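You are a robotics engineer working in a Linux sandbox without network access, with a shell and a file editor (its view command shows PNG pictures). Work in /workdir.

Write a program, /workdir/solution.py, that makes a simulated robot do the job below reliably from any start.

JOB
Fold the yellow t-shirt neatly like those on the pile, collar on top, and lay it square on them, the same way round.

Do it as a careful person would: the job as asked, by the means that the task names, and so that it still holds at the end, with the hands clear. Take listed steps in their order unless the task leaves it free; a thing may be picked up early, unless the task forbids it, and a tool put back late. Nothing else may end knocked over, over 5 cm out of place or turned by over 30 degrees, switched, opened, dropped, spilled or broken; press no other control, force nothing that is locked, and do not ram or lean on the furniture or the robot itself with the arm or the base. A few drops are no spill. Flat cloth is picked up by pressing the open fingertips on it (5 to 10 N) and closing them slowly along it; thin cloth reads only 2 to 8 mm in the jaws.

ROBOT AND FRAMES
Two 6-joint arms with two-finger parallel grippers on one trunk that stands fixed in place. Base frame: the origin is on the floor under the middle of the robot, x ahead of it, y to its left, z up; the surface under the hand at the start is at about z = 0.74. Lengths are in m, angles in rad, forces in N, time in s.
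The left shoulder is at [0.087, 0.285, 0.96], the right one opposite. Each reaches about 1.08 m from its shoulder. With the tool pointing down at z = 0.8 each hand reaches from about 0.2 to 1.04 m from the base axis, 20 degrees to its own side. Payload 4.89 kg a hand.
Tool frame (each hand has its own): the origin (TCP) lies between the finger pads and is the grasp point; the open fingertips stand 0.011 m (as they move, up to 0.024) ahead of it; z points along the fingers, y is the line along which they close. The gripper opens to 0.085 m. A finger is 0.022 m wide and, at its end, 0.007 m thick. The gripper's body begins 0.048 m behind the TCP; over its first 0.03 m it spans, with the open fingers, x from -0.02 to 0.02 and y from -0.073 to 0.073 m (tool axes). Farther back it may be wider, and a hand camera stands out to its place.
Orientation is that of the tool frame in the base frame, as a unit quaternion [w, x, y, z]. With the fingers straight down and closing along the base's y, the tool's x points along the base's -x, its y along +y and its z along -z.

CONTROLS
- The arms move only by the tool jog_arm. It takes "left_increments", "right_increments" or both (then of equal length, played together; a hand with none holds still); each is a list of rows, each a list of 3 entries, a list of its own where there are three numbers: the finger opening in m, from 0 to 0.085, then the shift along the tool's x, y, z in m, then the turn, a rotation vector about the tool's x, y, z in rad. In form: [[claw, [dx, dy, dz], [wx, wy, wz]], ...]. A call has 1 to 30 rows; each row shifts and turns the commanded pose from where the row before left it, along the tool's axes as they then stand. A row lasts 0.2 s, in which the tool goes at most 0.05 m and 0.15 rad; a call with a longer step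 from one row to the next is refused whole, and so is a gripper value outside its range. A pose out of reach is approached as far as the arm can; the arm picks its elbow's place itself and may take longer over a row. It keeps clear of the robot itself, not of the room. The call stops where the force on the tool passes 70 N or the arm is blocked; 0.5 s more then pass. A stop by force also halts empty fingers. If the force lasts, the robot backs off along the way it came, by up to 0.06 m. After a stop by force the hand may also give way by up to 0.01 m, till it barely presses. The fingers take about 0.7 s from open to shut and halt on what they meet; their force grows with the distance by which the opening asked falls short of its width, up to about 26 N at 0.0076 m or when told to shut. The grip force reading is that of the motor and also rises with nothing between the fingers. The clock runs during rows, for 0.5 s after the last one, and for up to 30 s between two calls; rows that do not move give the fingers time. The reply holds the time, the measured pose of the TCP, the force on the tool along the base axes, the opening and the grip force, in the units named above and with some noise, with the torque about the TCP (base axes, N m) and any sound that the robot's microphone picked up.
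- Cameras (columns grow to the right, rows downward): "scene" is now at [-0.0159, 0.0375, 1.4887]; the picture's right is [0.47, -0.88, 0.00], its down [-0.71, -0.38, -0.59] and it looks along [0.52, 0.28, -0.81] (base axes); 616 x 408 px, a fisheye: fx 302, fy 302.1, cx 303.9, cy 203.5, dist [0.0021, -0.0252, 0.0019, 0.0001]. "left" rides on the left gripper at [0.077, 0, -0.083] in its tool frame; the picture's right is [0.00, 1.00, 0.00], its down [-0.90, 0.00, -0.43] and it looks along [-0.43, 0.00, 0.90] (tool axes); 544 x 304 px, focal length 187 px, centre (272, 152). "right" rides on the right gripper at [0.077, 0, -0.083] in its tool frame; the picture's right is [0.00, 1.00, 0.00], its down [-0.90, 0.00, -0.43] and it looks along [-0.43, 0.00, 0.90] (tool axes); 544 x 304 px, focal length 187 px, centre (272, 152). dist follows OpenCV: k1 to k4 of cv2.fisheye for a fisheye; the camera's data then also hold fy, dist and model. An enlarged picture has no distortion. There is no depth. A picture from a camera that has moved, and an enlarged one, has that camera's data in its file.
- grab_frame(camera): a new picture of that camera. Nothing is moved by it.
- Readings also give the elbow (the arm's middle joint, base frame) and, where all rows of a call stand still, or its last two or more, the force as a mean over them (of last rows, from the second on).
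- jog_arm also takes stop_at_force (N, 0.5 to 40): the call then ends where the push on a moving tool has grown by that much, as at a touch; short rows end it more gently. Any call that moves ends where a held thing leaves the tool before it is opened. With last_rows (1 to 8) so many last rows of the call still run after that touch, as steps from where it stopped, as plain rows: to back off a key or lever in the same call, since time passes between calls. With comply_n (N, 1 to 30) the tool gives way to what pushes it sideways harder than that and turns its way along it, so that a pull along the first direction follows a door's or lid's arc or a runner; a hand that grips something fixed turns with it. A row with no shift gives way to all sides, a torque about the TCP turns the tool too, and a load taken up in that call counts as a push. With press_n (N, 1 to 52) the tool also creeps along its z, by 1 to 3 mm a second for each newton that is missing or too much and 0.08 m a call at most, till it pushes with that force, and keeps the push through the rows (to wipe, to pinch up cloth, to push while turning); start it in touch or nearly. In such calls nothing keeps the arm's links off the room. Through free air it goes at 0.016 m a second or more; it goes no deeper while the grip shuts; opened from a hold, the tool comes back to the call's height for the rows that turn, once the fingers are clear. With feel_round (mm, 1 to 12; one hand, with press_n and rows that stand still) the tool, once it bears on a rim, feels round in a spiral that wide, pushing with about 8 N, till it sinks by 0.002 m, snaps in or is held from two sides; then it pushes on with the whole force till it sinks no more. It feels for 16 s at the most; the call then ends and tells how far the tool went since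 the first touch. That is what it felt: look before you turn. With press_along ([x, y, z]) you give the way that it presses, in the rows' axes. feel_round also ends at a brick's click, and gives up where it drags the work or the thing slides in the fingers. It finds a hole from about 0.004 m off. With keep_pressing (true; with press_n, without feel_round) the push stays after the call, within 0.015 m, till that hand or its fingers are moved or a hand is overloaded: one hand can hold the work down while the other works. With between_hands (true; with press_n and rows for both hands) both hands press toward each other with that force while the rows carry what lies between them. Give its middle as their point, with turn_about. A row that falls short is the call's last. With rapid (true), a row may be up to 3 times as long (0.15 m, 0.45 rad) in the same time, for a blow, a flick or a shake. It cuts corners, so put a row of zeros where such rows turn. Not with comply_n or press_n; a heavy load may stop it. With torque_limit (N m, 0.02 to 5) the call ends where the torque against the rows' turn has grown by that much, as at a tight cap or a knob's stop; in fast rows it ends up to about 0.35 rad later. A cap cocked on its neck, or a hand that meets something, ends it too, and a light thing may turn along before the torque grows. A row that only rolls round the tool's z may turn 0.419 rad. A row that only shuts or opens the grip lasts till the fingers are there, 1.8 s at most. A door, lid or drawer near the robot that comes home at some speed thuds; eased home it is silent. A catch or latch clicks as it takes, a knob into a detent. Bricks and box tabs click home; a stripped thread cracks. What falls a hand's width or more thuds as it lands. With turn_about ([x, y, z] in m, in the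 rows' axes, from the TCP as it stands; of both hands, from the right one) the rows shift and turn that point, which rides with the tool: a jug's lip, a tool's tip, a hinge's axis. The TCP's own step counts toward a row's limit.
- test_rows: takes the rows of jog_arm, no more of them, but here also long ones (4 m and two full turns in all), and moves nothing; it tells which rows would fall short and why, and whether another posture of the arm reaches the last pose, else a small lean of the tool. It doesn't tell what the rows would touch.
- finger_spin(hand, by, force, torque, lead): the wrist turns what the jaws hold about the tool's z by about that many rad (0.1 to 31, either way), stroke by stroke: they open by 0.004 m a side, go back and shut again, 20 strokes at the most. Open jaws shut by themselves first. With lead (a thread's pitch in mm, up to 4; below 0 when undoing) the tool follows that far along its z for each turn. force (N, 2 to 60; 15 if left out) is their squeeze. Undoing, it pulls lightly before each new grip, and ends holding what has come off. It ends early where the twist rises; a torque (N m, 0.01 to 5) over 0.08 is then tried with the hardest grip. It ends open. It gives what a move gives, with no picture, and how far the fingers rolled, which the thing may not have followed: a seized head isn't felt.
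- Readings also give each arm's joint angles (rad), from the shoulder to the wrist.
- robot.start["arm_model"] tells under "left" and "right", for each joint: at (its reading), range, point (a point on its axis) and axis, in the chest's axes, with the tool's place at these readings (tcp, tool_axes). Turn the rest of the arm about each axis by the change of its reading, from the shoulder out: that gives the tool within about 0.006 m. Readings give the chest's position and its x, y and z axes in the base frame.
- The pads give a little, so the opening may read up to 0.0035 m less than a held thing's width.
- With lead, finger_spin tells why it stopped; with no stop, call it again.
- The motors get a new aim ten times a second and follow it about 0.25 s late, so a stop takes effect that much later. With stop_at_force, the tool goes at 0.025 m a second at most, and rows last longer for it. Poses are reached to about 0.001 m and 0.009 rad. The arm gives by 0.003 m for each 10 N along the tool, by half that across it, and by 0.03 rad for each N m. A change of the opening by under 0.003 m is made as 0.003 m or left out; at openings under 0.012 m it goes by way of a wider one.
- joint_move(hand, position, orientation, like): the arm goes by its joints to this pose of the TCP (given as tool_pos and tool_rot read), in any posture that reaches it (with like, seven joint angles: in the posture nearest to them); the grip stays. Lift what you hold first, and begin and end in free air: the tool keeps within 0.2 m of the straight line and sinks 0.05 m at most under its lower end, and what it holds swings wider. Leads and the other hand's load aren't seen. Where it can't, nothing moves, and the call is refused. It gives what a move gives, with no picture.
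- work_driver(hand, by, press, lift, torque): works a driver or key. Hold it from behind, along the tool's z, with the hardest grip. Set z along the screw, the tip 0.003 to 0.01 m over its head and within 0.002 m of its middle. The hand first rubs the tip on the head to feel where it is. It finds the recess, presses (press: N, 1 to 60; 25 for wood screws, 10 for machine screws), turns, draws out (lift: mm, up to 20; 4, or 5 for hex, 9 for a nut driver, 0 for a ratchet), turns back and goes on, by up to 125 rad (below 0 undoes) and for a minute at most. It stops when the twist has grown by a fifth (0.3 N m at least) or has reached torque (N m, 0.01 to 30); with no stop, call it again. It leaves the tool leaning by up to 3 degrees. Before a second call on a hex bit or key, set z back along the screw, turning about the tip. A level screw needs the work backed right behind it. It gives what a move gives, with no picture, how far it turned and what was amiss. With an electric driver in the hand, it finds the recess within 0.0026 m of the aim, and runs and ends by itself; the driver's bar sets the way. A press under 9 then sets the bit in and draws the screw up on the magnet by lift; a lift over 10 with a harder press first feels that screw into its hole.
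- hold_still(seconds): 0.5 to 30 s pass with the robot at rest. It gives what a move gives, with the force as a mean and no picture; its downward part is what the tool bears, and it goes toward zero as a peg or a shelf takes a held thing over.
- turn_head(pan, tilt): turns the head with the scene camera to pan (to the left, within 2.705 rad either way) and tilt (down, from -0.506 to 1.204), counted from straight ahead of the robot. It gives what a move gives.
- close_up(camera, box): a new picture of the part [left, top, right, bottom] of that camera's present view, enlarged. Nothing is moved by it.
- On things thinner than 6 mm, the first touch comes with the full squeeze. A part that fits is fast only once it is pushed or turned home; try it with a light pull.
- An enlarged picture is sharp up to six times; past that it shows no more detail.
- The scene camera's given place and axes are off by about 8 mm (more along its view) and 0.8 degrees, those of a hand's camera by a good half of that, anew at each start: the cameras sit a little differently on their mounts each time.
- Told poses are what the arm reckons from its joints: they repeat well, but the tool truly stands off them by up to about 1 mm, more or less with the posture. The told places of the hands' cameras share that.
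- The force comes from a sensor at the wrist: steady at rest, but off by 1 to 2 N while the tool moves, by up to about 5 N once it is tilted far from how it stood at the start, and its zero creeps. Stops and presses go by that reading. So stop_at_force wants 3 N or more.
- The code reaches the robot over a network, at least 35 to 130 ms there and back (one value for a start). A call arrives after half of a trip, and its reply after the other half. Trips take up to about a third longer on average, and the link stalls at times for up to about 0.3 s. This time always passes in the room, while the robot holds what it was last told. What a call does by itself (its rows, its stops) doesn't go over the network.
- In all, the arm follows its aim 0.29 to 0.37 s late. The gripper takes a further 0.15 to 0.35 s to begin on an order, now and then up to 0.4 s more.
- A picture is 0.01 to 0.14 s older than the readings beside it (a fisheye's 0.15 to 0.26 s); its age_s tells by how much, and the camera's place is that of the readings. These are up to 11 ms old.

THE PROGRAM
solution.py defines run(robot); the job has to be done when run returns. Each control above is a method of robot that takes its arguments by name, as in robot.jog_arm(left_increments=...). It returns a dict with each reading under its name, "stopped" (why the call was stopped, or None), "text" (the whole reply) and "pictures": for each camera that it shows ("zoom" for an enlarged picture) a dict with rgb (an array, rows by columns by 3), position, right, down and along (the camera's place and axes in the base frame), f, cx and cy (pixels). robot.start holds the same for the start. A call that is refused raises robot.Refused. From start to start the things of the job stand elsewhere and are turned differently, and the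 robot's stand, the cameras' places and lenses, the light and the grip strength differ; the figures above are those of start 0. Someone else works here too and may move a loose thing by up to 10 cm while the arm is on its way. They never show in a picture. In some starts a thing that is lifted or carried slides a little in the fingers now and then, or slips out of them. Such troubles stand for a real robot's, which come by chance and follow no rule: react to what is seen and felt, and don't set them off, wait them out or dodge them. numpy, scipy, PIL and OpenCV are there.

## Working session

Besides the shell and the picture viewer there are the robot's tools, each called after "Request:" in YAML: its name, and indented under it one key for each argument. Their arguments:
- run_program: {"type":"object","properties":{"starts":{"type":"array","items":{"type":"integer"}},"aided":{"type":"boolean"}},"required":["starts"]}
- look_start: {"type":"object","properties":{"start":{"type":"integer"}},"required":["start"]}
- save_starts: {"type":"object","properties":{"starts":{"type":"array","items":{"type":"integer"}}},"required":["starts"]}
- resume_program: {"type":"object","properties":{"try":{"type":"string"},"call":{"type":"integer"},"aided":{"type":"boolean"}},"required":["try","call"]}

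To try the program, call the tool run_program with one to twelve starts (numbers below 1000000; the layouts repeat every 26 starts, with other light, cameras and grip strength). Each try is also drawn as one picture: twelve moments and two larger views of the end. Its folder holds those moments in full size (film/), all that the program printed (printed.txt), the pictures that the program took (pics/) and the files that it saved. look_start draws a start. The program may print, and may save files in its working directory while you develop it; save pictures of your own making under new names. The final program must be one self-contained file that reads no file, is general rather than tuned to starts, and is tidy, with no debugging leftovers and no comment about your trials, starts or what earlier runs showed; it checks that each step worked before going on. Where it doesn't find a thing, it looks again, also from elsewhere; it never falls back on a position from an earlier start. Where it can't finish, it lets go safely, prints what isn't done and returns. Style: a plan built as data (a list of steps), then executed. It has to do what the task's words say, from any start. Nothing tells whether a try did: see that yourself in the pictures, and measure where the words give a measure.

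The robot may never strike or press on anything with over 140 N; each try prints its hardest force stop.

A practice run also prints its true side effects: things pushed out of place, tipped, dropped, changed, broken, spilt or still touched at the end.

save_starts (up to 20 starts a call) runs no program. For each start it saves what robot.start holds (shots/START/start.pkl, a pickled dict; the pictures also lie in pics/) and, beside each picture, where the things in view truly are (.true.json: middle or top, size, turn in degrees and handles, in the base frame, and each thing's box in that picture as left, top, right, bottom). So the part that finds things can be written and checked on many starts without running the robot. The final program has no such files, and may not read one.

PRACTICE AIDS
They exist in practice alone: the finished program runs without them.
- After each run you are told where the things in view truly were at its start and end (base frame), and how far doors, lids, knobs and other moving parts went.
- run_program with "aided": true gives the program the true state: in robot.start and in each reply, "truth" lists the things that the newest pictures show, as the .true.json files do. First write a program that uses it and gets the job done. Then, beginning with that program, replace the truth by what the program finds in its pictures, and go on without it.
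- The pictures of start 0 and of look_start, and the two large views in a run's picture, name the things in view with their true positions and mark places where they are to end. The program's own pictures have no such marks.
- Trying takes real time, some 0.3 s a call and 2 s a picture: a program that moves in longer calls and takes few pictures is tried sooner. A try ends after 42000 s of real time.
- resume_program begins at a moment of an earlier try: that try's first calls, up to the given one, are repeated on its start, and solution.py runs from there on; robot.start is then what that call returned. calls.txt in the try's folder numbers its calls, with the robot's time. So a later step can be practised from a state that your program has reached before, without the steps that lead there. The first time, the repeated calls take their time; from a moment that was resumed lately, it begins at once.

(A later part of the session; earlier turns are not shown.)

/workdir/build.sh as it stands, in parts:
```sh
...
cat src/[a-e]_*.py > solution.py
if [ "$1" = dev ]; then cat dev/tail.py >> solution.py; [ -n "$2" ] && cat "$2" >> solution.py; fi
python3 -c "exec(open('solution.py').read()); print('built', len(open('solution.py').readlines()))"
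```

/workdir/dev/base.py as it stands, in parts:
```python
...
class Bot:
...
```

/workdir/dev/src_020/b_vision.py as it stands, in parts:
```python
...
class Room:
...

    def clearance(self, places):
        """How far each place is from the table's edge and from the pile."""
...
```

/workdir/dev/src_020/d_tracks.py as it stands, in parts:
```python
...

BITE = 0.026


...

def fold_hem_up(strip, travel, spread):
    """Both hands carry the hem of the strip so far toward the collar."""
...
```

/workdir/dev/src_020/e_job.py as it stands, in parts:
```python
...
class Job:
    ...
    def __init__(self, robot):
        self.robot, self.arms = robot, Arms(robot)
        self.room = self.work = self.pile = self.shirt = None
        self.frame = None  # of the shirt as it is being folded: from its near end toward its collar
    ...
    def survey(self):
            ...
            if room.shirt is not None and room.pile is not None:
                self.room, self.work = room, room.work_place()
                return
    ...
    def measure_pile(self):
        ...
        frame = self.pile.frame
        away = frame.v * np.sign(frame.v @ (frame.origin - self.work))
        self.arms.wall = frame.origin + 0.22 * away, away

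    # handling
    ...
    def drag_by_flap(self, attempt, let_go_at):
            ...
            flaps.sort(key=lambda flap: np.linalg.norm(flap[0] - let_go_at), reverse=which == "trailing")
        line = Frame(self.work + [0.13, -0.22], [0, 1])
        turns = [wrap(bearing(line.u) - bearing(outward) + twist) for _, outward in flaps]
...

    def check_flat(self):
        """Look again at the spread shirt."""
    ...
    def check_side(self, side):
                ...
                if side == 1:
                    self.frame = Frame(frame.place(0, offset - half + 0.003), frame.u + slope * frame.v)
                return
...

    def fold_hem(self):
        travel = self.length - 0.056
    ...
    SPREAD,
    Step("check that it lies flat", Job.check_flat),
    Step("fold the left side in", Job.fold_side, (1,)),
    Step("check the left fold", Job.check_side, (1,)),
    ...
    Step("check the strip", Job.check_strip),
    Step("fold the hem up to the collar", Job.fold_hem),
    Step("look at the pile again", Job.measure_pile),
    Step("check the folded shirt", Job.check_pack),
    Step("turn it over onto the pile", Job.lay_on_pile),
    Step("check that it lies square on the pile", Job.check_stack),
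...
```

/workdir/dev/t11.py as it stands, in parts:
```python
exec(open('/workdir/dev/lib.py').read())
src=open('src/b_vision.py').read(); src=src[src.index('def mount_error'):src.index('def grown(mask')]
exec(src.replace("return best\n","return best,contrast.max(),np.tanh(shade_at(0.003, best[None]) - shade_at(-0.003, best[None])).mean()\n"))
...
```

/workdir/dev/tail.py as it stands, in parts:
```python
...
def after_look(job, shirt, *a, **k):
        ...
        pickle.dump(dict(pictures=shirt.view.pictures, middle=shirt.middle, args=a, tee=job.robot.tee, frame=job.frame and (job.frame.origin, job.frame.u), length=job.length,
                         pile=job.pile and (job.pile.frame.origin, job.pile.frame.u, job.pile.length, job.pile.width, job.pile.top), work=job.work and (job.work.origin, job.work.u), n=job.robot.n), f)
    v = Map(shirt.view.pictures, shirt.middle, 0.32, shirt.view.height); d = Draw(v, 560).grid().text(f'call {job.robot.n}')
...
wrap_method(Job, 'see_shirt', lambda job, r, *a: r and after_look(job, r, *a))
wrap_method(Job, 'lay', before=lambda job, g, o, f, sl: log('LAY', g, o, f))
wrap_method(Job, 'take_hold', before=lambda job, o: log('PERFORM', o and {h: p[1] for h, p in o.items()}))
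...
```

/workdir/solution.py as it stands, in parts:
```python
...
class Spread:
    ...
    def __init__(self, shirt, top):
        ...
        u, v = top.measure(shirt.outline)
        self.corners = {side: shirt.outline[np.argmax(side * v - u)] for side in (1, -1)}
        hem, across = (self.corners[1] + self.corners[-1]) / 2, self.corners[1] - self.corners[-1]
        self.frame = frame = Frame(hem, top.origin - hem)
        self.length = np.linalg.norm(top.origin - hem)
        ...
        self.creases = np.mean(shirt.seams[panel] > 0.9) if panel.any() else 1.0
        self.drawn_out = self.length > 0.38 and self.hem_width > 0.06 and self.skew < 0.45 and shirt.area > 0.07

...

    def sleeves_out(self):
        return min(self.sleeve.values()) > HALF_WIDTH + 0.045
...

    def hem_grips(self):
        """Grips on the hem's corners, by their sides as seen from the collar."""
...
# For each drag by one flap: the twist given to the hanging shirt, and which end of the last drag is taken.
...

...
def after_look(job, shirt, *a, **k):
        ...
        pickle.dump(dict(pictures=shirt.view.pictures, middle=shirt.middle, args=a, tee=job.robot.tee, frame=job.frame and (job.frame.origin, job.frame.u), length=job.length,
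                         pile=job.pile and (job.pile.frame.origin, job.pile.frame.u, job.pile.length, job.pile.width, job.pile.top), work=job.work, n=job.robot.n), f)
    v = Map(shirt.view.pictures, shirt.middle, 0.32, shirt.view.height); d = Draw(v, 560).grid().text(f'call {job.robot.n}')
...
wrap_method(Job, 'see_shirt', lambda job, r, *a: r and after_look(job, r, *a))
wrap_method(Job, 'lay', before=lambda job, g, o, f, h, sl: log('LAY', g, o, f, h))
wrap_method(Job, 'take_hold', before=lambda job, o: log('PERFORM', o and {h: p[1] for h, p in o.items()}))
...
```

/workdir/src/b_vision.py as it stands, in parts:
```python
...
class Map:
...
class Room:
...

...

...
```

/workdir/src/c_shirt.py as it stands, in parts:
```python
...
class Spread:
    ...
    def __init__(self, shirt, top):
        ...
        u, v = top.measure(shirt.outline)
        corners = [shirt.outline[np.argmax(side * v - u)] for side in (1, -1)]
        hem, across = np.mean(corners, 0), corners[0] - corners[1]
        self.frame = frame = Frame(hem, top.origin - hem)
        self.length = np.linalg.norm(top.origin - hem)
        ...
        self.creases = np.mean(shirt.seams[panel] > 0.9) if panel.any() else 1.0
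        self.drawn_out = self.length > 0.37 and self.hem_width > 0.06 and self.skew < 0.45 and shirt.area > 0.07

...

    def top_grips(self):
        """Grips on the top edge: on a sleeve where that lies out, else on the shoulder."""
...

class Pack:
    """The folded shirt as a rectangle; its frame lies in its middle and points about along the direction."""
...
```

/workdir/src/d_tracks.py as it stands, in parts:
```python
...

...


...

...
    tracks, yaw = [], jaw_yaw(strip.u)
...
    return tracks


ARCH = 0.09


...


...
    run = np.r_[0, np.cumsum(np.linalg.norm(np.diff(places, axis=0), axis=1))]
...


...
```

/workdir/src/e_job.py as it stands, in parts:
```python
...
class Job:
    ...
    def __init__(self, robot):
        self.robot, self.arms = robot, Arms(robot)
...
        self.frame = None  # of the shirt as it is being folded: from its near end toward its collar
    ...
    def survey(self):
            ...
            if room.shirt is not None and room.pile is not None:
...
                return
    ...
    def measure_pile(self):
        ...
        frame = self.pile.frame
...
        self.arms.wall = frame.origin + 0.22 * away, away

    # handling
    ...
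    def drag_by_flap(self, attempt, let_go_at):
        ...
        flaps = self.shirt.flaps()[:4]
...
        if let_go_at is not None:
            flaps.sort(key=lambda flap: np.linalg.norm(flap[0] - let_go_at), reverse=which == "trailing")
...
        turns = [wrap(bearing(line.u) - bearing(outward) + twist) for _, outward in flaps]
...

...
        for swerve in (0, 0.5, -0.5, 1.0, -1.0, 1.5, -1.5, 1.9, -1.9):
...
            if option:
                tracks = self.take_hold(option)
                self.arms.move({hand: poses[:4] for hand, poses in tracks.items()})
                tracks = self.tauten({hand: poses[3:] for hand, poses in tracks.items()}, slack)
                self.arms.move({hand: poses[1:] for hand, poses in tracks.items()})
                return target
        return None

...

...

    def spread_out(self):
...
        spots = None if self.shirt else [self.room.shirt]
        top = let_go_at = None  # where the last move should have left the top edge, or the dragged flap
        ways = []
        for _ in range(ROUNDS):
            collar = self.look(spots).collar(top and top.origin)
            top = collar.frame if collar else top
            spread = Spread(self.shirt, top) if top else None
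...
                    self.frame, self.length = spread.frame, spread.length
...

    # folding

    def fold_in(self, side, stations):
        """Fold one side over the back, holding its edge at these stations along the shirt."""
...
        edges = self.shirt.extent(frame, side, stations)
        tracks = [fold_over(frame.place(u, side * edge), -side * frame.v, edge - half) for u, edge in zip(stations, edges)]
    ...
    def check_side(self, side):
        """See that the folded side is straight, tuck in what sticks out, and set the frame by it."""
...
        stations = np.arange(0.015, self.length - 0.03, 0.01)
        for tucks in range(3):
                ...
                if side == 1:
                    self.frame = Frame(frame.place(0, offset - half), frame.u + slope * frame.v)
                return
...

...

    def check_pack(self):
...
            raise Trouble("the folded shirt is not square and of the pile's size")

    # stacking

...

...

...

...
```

View /workdir/dev/v.png

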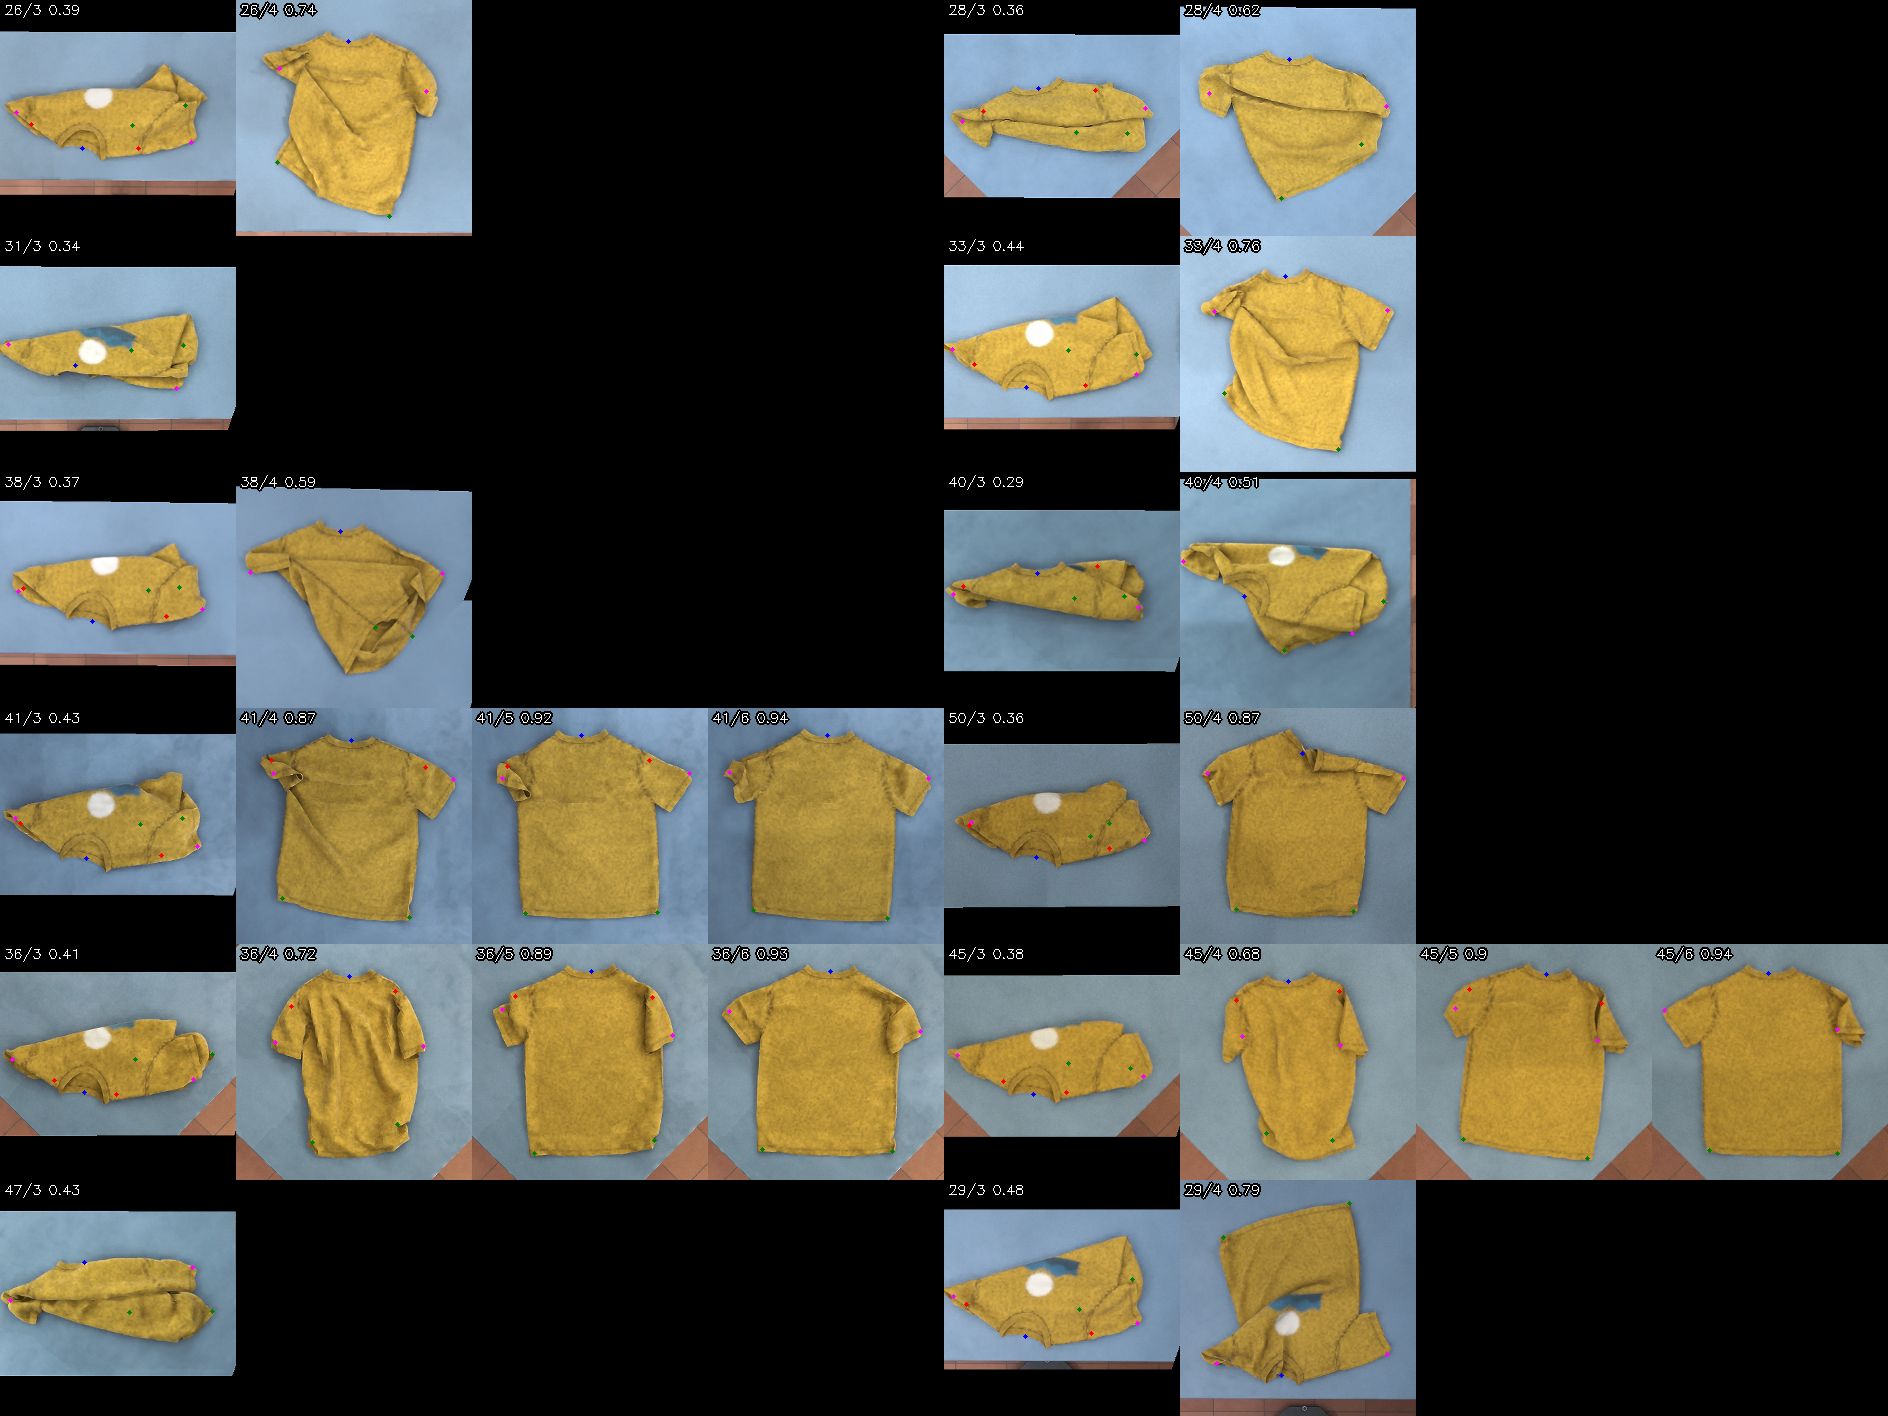

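```bash
cd /workdir && python3 - <<'EOF'
p='src/b_vision.py'; s=open(p).read()
a=s.index('    def clearance(')
s=s[:a]+'''    def margin(self, places):
        """How far each place lies inside the table's edge."""
        inside, outside = (cv2.distanceTransform(mask.astype(np.uint8), cv2.DIST_L2, 5) for mask in (self.table, ~self.table))
        return self.map.at(inside - outside, places) * self.map.cell

    def work_place(self, direction):
        """The middle of the nearest place with room for the spread shirt, its collar toward this direction."""
        shape = [(u, side * v) for u, v in ((-0.215, 0.16), (0.09, 0.23), (0.22, 0.12)) for side in (1, -1)]
        middles = np.dstack(np.meshgrid(np.arange(0.58, 0.9, 0.01), np.arange(-0.3, 0.3, 0.01))).reshape(-1, 2)
        rim = middles[:, None] + Frame([0, 0], direction).place(*np.transpose(shape))
        room = np.minimum(self.margin(rim), np.linalg.norm(rim - self.pile, axis=-1) - 0.19).min(1)
        return middles[np.argmin(20 * np.maximum(0.035 - room, 0) + middles[:, 0] + 0.3 * abs(middles[:, 1]))]
'''
open(p,'w').write(s)

p='src/c_shirt.py'; s=open(p).read()
a=s.index('    def sleeves_out('); b=s.index('    def top_grips')
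s=s[:a]+s[b:]
a=s.index('    def hem_grips'); b=s.index('class Pack:')
s=s[:a].rstrip()+'\n\n\n'+s[b:]
s=s.replace('''        self.corners = {side: shirt.outline[np.argmax(side * v - u)] for side in (1, -1)}
        hem, across = (self.corners[1] + self.corners[-1]) / 2, self.corners[1] - self.corners[-1]
''','''        corners = [shirt.outline[np.argmax(side * v - u)] for side in (1, -1)]
        hem, across = np.mean(corners, 0), corners[0] - corners[1]
''')
s=s.replace("self.length > 0.38 and self.hem_width > 0.06","self.length > 0.37 and self.hem_width > 0.06")
open(p,'w').write(s)

p='src/d_tracks.py'; s=open(p).read()
s=s.replace("BITE = 0.026\n","BITE, SCOOP_LEAN = 0.028, 0.9\nTOW = 0.18  # a folded shirt drawn by a corner turns about a point this far behind the grip\nREACH = 1.095\n")
a=s.index('def fold_hem_up(')
s=s[:a]+'''def fold_top_down(strip, length, tops, spread):
    """Both hands carry the top edge of the strip (lateral place: how far up it is there) down to its hem."""
    tracks, yaw = [], jaw_yaw(strip.u)
    for v, top in tops.items():
        start, end, lean = top - 0.016, length - top + 0.028, -spread * np.sign(v) * strip.v
        arch = [(start - 0.02, 0.04), (start - 0.1, ARCH), (end + 0.1, ARCH), (end + 0.03, 0.05)]
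        tracks.append(pinch(strip.place(start, v), yaw, 0.04, lean)
                      + [pose(strip.place(u, v), height, yaw, lean) for u, height in arch]
                      + release(strip.place(end, v), 0.028, yaw, -0.03 * strip.u, lean))
    return tracks


ARCH = 0.09


def corner_grip(pack, middle, side):
    """The grip at one end of the pack's fold, pointing out along its diagonal, were its middle at this frame."""
    corner = middle.place(-pack.length / 2, side * pack.width / 2)
    outward = unit(corner - middle.origin)
    return Frame(corner - BITE * outward, outward)


def tow_path(start, goal, first, second, straight):
    """Places and headings of a grip that tows the pack from the start to the goal, on a curve and then straight."""
    begin, end = start.place(-TOW), goal.place(-TOW - straight)
    controls = np.array([begin, begin + first * start.u, end - second * goal.u, end])
    t = np.linspace(0, 1, 200)[:, None] ** 2
    curve = np.hstack([(1 - t) ** 3, 3 * t * (1 - t) ** 2, 3 * t * t * (1 - t), t ** 3]) @ controls
    pivots = np.vstack([curve, goal.place(np.linspace(-TOW - straight, -TOW, 20)[1:])])
    headings = np.unwrap(bearing(np.gradient(pivots, axis=0).T))
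    places = pivots + TOW * along(headings).T
    run = np.r_[0, np.cumsum(np.linalg.norm(np.diff(places, axis=0), axis=1))]
    stops = np.linspace(0, run[-1], int(run[-1] / 0.03) + 2)
    return np.column_stack([np.interp(stops, run, c) for c in places.T]), np.interp(stops, run, headings)


def best_tow_path(hand, start, goal, room, pile):
    """The gentlest path that stays on the table and in reach, and meets the pile only at its end."""
    def cost(path):
        places, headings = path
        middles = places - 0.115 * along(headings).T
        radii = np.linalg.norm(places - arm_base(hand)[:2], axis=1)
        near = np.linalg.norm(middles - pile.frame.origin, axis=1) < 0.27
        return (np.sum(np.diff(headings) ** 2 * (1 + 10 * near[1:])) + 0.01 * len(places)
                + 100 * max(0, radii.max() - max(REACH, radii[-1])) + 30 * max(0, 0.13 - room.margin(middles).min()))

    handles = (0.01, 0.03, 0.06, 0.1, 0.15, 0.2, 0.3, 0.4)
    return min((tow_path(start, goal, *shape) for shape in itertools.product(handles, handles, (0.01, 0.06, 0.12))), key=cost)


def towing_pose(hand, place, height, heading):
    """The reachable pose, with level fingertips, that comes nearest to pointing back at the towed pack."""
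    choices = sorted(itertools.product(np.arange(-1.8, 1.81, 0.1), np.arange(-0.3, 1.31, 0.05)),
                     key=lambda choice: 1.5 * abs(choice[0]) + abs(choice[1] - SCOOP_LEAN))
    poses = (pose(place, height, heading + swerve - np.pi / 2, -tilt * along(heading + swerve)) for swerve, tilt in choices
             if tilt < 1.0 + 6 * (height - 0.025))
    best, least = None, np.inf
    for p in poses:
        strain = Posture(hand, p).strain
        if strain < least:
            best, least = p, strain
        if strain == 0:
            break
    inward = unit(arm_base(hand)[:2] - place)
    return best + np.r_[1.1 * least * inward, np.zeros(5)]


def tow_onto_pile(hand, places, headings, pile):
    """Slide one finger under the pack's corner, close on all layers, and draw it along the path up onto the pile."""
    start, opening = Frame(places[0], along(headings[0])), 0.045
    low = (opening / 2 + 0.007) * np.sin(SCOOP_LEAN)
    track = [pose(start.place(u), height, headings[0] - np.pi / 2, -SCOOP_LEAN * start.u, jaws) for u, height, jaws in
             ((0.05, 0.12, opening), (0.05, low, opening), (0.025, low, opening), (0, low, opening), (0, low, 0))]
    to_go = np.linalg.norm(places - places[-1], axis=1)
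    heights = np.interp(to_go, [0, 0.06, 0.34, 0.42], [pile.top + 0.02, pile.top + 0.042, pile.top + 0.042, 0.03])
    track += [towing_pose(hand, *point) for point in zip(places[1:], heights[1:], headings[1:])]
    last = track[-1]
    back = 0.045 * along(last[3] + np.pi / 2)
    return [track + [last + [*shift, rise, 0, 0, 0, 0.03] for shift, rise in (([0, 0], 0.004), (back, 0.006), (back, 0.1))]]
'''
open(p,'w').write(s)

p='src/e_job.py'; s=open(p).read()
s=s.replace("self.room = self.work = self.pile = self.shirt = None","self.room = self.pile = self.shirt = self.pack = None\n        self.work = None  # where the spread shirt is to lie: from its middle toward its collar")
s=s.replace("self.room, self.work = room, room.work_place()","self.room = room")
s=s.replace('''        away = frame.v * np.sign(frame.v @ (frame.origin - self.work))
        self.arms.wall = frame.origin + 0.22 * away, away
''','''        direction = [-1 if frame.u[0] > 0 else 1, 0]  # the last fold turns the collar about
        self.work = self.work or Frame(self.room.work_place(direction), direction)
        away = frame.v * np.sign(frame.v @ (frame.origin - self.work.origin))
        self.arms.wall = frame.origin + 0.22 * away, away
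''')
s=s.replace("line = Frame(self.work + [0.13, -0.22], [0, 1])","line = Frame(self.work.origin - [0.17, 0], [1, 0])")
s=s.replace('''        twist, which = DRAGS[attempt % len(DRAGS)]
        if let_go_at is not None:
            flaps.sort(key=lambda flap: np.linalg.norm(flap[0] - let_go_at), reverse=which == "trailing")
''','''        twist, which = DRAGS[attempt % len(DRAGS)] if let_go_at is not None else DRAGS[0]
        if let_go_at is not None:
            flaps.sort(key=lambda flap: np.linalg.norm(flap[0] - let_go_at), reverse=which == "trailing")
        if twist is None:
            twist = 0.9 if self.shirt.disc.any() else np.pi
''')
s=s.replace('''DRAGS = [(-0.3, "leading"), (2.6, "leading"), (0.3, "trailing"), (1.5, "leading"), (0.3, "trailing"), (-1.5, "leading")]''','''DRAGS = [(-0.15, "trailing"), (None, "leading"), (1.5, "leading")]''')
a=s.index('    def lay(self'); b=s.index('    # folding')
s=s[:a]+'''    def lay(self, grips, outward, face_up, slack):
        """Draw the shirt out face down by two grips, as near the work place as the arms can; tell where it now lies."""
        spreads = (0.2, 0.35) if np.linalg.norm(grips[1].place - grips[-1].place) < 0.19 else (0, 0.2)
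        for swerve in (0, 0.5, -0.5, 1.0, -1.0, 1.5, -1.5, 1.9, -1.9):
            direction = along(bearing(self.work.u) + swerve)
            target = Frame(self.work.origin - LENGTH / 2 * direction, direction)
            option = self.choose((lay_out(grips, outward, -1 if face_up else 1, target, spread), None) for spread in spreads)
            if option:
                tracks = self.take_hold(option)
                self.arms.move({hand: poses[:4] for hand, poses in tracks.items()})
                tracks = self.tauten({hand: poses[3:] for hand, poses in tracks.items()}, slack)
                self.arms.move({hand: poses[1:] for hand, poses in tracks.items()})
                return target
        return None

    def lay_by_neck(self, collar, attempt):
        """Lay the shirt by both sides of its neck; at a second attempt, keep off the side where its bulk lies."""
        bulky = 1 if collar.frame.measure(self.shirt.middle)[1] > 0 else -1
        runs = {bulky: -0.025, -bulky: 0.07} if attempt == 1 else dict.fromkeys((1, -1), 0.03)
        grips = {side: Grip(*self.shirt.edge_pinch(collar.ends[side] + side * round(run / SPACING), 0.012), abs(run) / 2)
                 for side, run in runs.items()}
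        return self.lay(grips, collar.frame.u, collar.face_up, 0.04)

    def fit_to_fold(self, spread, tolerance):
        in_place = spread.frame.u @ self.work.u > 0.95 and np.linalg.norm(self.shirt.middle - self.work.origin) < 0.09
        return in_place and not self.shirt.disc.any() and spread.flaw() < tolerance

    def spread_out(self):
        """Draw the shirt out by a flap, by its neck and by its shoulders till it lies flat and face down."""
        spots = None if self.shirt else [self.room.shirt]
        top = let_go_at = None  # where the last move should have left the top edge, or the dragged flap
        ways = []
        for _ in range(ROUNDS):
            collar = self.look(spots).collar(top and top.origin)
            top = collar.frame if collar else top
            spread = Spread(self.shirt, top) if top else None
            lately = list(itertools.takewhile(lambda way: way != "flap", ways[::-1]))
            lays = lately.count("shoulders")
            if collar and self.fit_to_fold(spread, 0.7 + 0.15 * lays):
                if min(spread.sleeve.values()) > HALF_WIDTH + 0.07 - 0.025 * lays:
                    self.frame, self.length = spread.frame, spread.length
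                    return
            try:
                lies = None
                if spread and spread.drawn_out and (collar or lays < 3) and lays < 6:
                    ways.append("shoulders")
                    lies = self.lay(spread.top_grips(), spread.frame.u, self.shirt.disc.any(), 0.07)
                elif collar and lately.count("neck") < 3:
                    ways.append("neck")
                    lies = self.lay_by_neck(collar, lately.count("neck"))
                if lies:
                    spots, top, let_go_at = [lies.place(0.09), lies.place(0.34)], Frame(lies.place(LENGTH), lies.u), None
                else:
                    ways.append("flap")
                    lies = self.drag_by_flap(ways.count("flap") - 1, let_go_at)
                    spots, top, let_go_at = [lies.place(0.09), lies.place(0.34)], None, lies.place(0.45)
            except Trouble as trouble:
                print(f"While spreading the shirt: {trouble}.")
                self.let_go()
                if not isinstance(trouble, Missed):
                    spots = top = let_go_at = None
        raise Trouble("the shirt would not lie flat")

'''+s[b:]
a=s.index('    def check_flat('); b=s.index('    def fold_in(')
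s=s[:a]+s[b:]
s=s.replace("frame, half = self.frame, self.pile.width / 2\n","frame, half = self.frame, self.pile.width / 2 + 0.009\n")
s=s.replace("        half = self.pile.width / 2\n        stations","        half = self.pile.width / 2 + 0.003\n        stations").replace("offset - half + 0.003)","offset - half)")
a=s.index('    def fold_hem('); b=s.index('    def clear_hands')
s=s[:a]+'''    def fold_top(self):
        strip = self.frame
        tops = {v: self.shirt.extent(Frame(strip.origin, strip.v), -1, [v])[0] for v in (0.068, -0.068)}
        self.perform(self.choose((fold_top_down(strip, self.length, tops, spread), None) for spread in (0.15, 0.25, 0.35)))

    def check_pack(self):
        """See that the shirt is now a rectangle of the pile's size."""
        self.pack = Pack(self.look([self.frame.place(self.length / 4)], 0.014), -self.frame.u)
        if self.pack.flaw(self.pile) > 1:
            raise Trouble("the folded shirt is not square and of the pile's size")

    # stacking

    def tow_to_pile(self):
        pack, pile = self.pack, self.pile
        hand = "left" if pile.frame.origin[1] > 0 else "right"
        side = np.sign(self.arms.wall[1] @ pile.frame.v)
        start, goal = (corner_grip(pack, middle, side) for middle in (pack.frame, pile.frame))
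        path = best_tow_path(hand, start, goal, self.room, pile)
        self.perform(self.choose([(tow_onto_pile(hand, *path, pile), [hand])]))

    def check_stack(self):
        pile = self.pile
        pack = Pack(self.look([pile.frame.origin], 0.016), pile.frame.u)
        print("Offset", np.array([*pile.frame.measure(pack.frame.origin), pack.frame.u @ pile.frame.v, pack.length, pack.width, pack.flaw(pile)]))

'''+s[b:]
s=s.replace('''    Step("check that it lies flat", Job.check_flat),\n''','')
s=s.replace('Step("fold the hem up to the collar", Job.fold_hem)','Step("fold the collar down to the hem", Job.fold_top)').replace('Step("turn it over onto the pile", Job.lay_on_pile)','Step("draw it onto the pile", Job.tow_to_pile)')
open(p,'w').write(s)
p='dev/tail.py'; s=open(p).read()
s=s.replace("lambda job, g, o, f, h, sl: log('LAY', g, o, f, h)","lambda job, g, o, f, sl: log('LAY', g, o, f)").replace("work=job.work,","work=job.work and (job.work.origin, job.work.u),")
open(p,'w').write(s)
EOF
cat > dev/t13.py <<'EOF'
"""offline: can the arms do every move in every layout?"""
exec(open('/workdir/dev/lib.py').read())
import pickle,time,types
from multiprocessing import Pool
LAY=pickle.load(open('dev/layouts.pkl','rb'))
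class R:
    start={h+k:v for h in SIDE for k,v in (('_tool_pos',np.array([0.5,0.3*SIDE[h],1.0])),('_tool_rot',[0,0,1,0]),('_grip_width',0.085))}
    Refused=KeyError
def room_of(n):
    for run in sorted(glob.glob('runs/02*')+glob.glob('runs/01[789]*'))[::-1]:
        if int(run.split('start')[1])%26==n:
            fs=sorted(glob.glob(run+'/pics/*scene*.png'))
            if len(fs)>1: return Room([load(fs[1])])
def one(n):
    j=Job(R()); j.room=room_of(n); c,u=LAY[n][:2]; fr=Frame(c,u)
    j.pile=types.SimpleNamespace(frame=fr,length=0.216,width=0.178,top=0.038)
    direction=[-1 if fr.u[0]>0 else 1,0]; w=j.work=Frame(j.room.work_place(direction),direction)
    away=fr.v*np.sign(fr.v@(fr.origin-w.origin)); j.arms.wall=fr.origin+0.22*away,away
    F=lambda *c:min(round(j.arms.assign(t)[1]*1000) for t in c); out=[]
    tg=Frame(w.place(-LENGTH/2),w.u); line=Frame(w.origin-[0.17,0],[1,0])
    out+=['drag',F(*[drag_out(j.room.shirt,along(1.5),0,line,-1.65,h) for h in (0.57,0.52)])]
    for sy in (1,-1):
        C=Frame(line.place(0.25,0.07*sy),[0,sy]); g={s:Grip(C.place(-0.025,0.07*s),unit(C.u+0.6*s*C.v),0.015) for s in(1,-1)}
        out+=['neck',[F(*[lay_out(g,C.u,f,tg,sp) for sp in(0.2,0.35)]) for f in(-1,1)]]
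    g={s:Grip(tg.place(0.37,0.13*s),unit(tg.u+0.6*s*tg.v),0.05) for s in(1,-1)}
    out+=['top',F(*[lay_out(g,tg.u,1,tg,sp) for sp in(0,0.2)])]
    out+=['side',[F([fold_over(tg.place(u,s*e),-s*tg.v,e-0.098) for u,e in((0.03,0.157),(0.335,0.21))]) for s in(1,-1)]]
    out+=['over',F(*[fold_top_down(tg,0.427,{0.068:0.415,-0.068:0.415},sp) for sp in(0.15,0.25,0.35)])]
    pk=types.SimpleNamespace(frame=Frame(tg.place(0.105),-tg.u),length=0.218,width=0.183); hand='left' if c[1]>0 else 'right'; side=np.sign(away@fr.v)
    t=time.time(); a,b=(corner_grip(pk,m,side) for m in(pk.frame,fr)); P,H=best_tow_path(hand,a,b,j.room,j.pile); tr=tow_onto_pile(hand,P,H,j.pile)
    o,f=j.arms.assign(tr,[hand]); e=o[hand][-4]
    out+=['tow',round(f*1000),'short',round(1000*np.linalg.norm(e[:2]-P[-1])),'tilt',round(np.linalg.norm(e[4:6]),2),'swerve',round(wrap(tr[0][-4][3]+np.pi/2-H[-1]),2),round(time.time()-t,1)]
    d=Draw(Map(j.room.map.pictures,[0.8,0.3*np.sign(c[1])],0.7,0,0.005),310).text(n,0).line(P).line(P-TOW*along(H).T,(0,0,0))
    for k in range(0,len(P),6):
        m=Frame(P[k]-(np.linalg.norm(a.origin-pk.frame.origin))*along(H[k]),along(H[k]-bearing(a.u)+bearing(pk.frame.u))); d.line(m.place(np.array([1,1,-1,-1])*.109,np.array([1,-1,-1,1])*.09),(255,255,0),True)
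    return f'{n} {w.origin} '+' '.join(map(str,out)),d.im
with Pool(2) as p: O=p.map(one,[int(a) for a in sys.argv[1:]] or range(26))
print('\n'.join(o[0] for o in O)); sheet([o[1] for o in O],6)
EOF
time python3 dev/t13.py
```

```text
0 [0.75 0.  ] drag 0 neck [0, 0] neck [0, 0] top 0 side [0, 0] over 0 tow 68 short 0 tilt 0.9 swerve 0.0 0.4
1 [0.58 0.  ] drag 0 neck [0, 0] neck [0, 0] top 0 side [0, 0] over 0 tow 68 short 0 tilt 0.9 swerve 0.0 0.4
2 [ 0.66 -0.07] drag 0 neck [0, 0] neck [0, 0] top 0 side [0, 0] over 0 tow 0 short 40 tilt 1.05 swerve -1.8 2.1
3 [0.6 0. ] drag 0 neck [0, 0] neck [0, 0] top 0 side [0, 0] over 0 tow 68 short 0 tilt 0.9 swerve 0.0 0.4
4 [ 0.58 -0.01] drag 0 neck [0, 0] neck [0, 0] top 0 side [0, 0] over 0 tow 68 short 0 tilt 0.9 swerve 0.0 0.4
5 [0.65 0.  ] drag 0 neck [0, 0] neck [0, 0] top 0 side [0, 0] over 0 tow 68 short 0 tilt 0.9 swerve 0.0 0.4
6 [0.58 0.  ] drag 0 neck [0, 0] neck [0, 0] top 0 side [0, 0] over 0 tow 68 short 0 tilt 0.9 swerve 0.0 0.4
7 [0.75 0.16] drag 0 neck [1, 0] neck [0, 0] top 0 side [0, 26] over 0 tow 101 short 0 tilt 0.9 swerve 0.0 0.4
8 [0.67 0.06] drag 0 neck [0, 0] neck [0, 0] top 0 side [0, 0] over 0 tow 0 short 1 tilt 1.05 swerve -1.7 2.3
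9 [0.7 0. ] drag 0 neck [0, 0] neck [0, 0] top 0 side [0, 0] over 0 tow 68 short 0 tilt 0.9 swerve 0.0 0.5
10 [0.67 0.01] drag 0 neck [0, 0] neck [0, 0] top 0 side [0, 0] over 0 tow 0 short 18 tilt 1.05 swerve -1.7 2.2
11 [0.58 0.  ] drag 0 neck [0, 0] neck [0, 0] top 0 side [0, 0] over 0 tow 68 short 0 tilt 0.9 swerve 0.0 0.4
12 [ 0.76 -0.16] drag 0 neck [0, 0] neck [5, 0] top 0 side [36, 0] over 0 tow 68 short 0 tilt 0.9 swerve 0.0 0.5
13 [0.58 0.  ] drag 0 neck [0, 0] neck [0, 0] top 0 side [0, 0] over 0 tow 68 short 0 tilt 0.9 swerve 0.0 0.4
14 [0.58 0.  ] drag 0 neck [0, 0] neck [0, 0] top 0 side [0, 0] over 0 tow 16 short 0 tilt 0.05 swerve 0.0 0.5
15 [0.58 0.  ] drag 0 neck [0, 0] neck [0, 0] top 0 side [0, 0] over 0 tow 68 short 0 tilt 0.9 swerve 0.0 0.5
16 [0.58 0.  ] drag 0 neck [0, 0] neck [0, 0] top 0 side [0, 0] over 0 tow 41 short 0 tilt 0.1 swerve 0.0 0.5
17 [0.58 0.  ] drag 0 neck [0, 0] neck [0, 0] top 0 side [0, 0] over 0 tow 68 short 0 tilt 0.9 swerve 0.0 0.4
18 [0.58 0.  ] drag 0 neck [0, 0] neck [0, 0] top 0 side [0, 0] over 0 tow 68 short 0 tilt 0.9 swerve 0.0 0.4
19 [0.66 0.15] drag 0 neck [0, 0] neck [0, 0] top 0 side [0, 0] over 0 tow 0 short 0 tilt 1.0 swerve -1.3 2.0
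20 [0.7 0. ] drag 0 neck [0, 0] neck [0, 0] top 0 side [0, 0] over 0 tow 68 short 0 tilt 0.9 swerve 0.0 0.4
21 [0.58 0.  ] drag 0 neck [0, 0] neck [0, 0] top 0 side [0, 0] over 0 tow 59 short 0 tilt 0.3 swerve 0.0 0.4
22 [0.6 0. ] drag 0 neck [0, 0] neck [0, 0] top 0 side [0, 0] over 0 tow 68 short 0 tilt 0.9 swerve 0.0 0.4
23 [0.58 0.  ] drag 0 neck [0, 0] neck [0, 0] top 0 side [0, 0] over 0 tow 68 short 0 tilt 0.9 swerve 0.0 0.5
24 [0.58 0.  ] drag 0 neck [0, 0] neck [0, 0] top 0 side [0, 0] over 0 tow 68 short 0 tilt 0.9 swerve 0.0 0.4
25 [0.58 0.  ] drag 0 neck [0, 0] neck [0, 0] top 0 side [0, 0] over 0 tow 49 short 0 tilt 0.2 swerve 0.0 0.4
real	0m30.061s
user	0m55.718s
sys	0m0.245s
```

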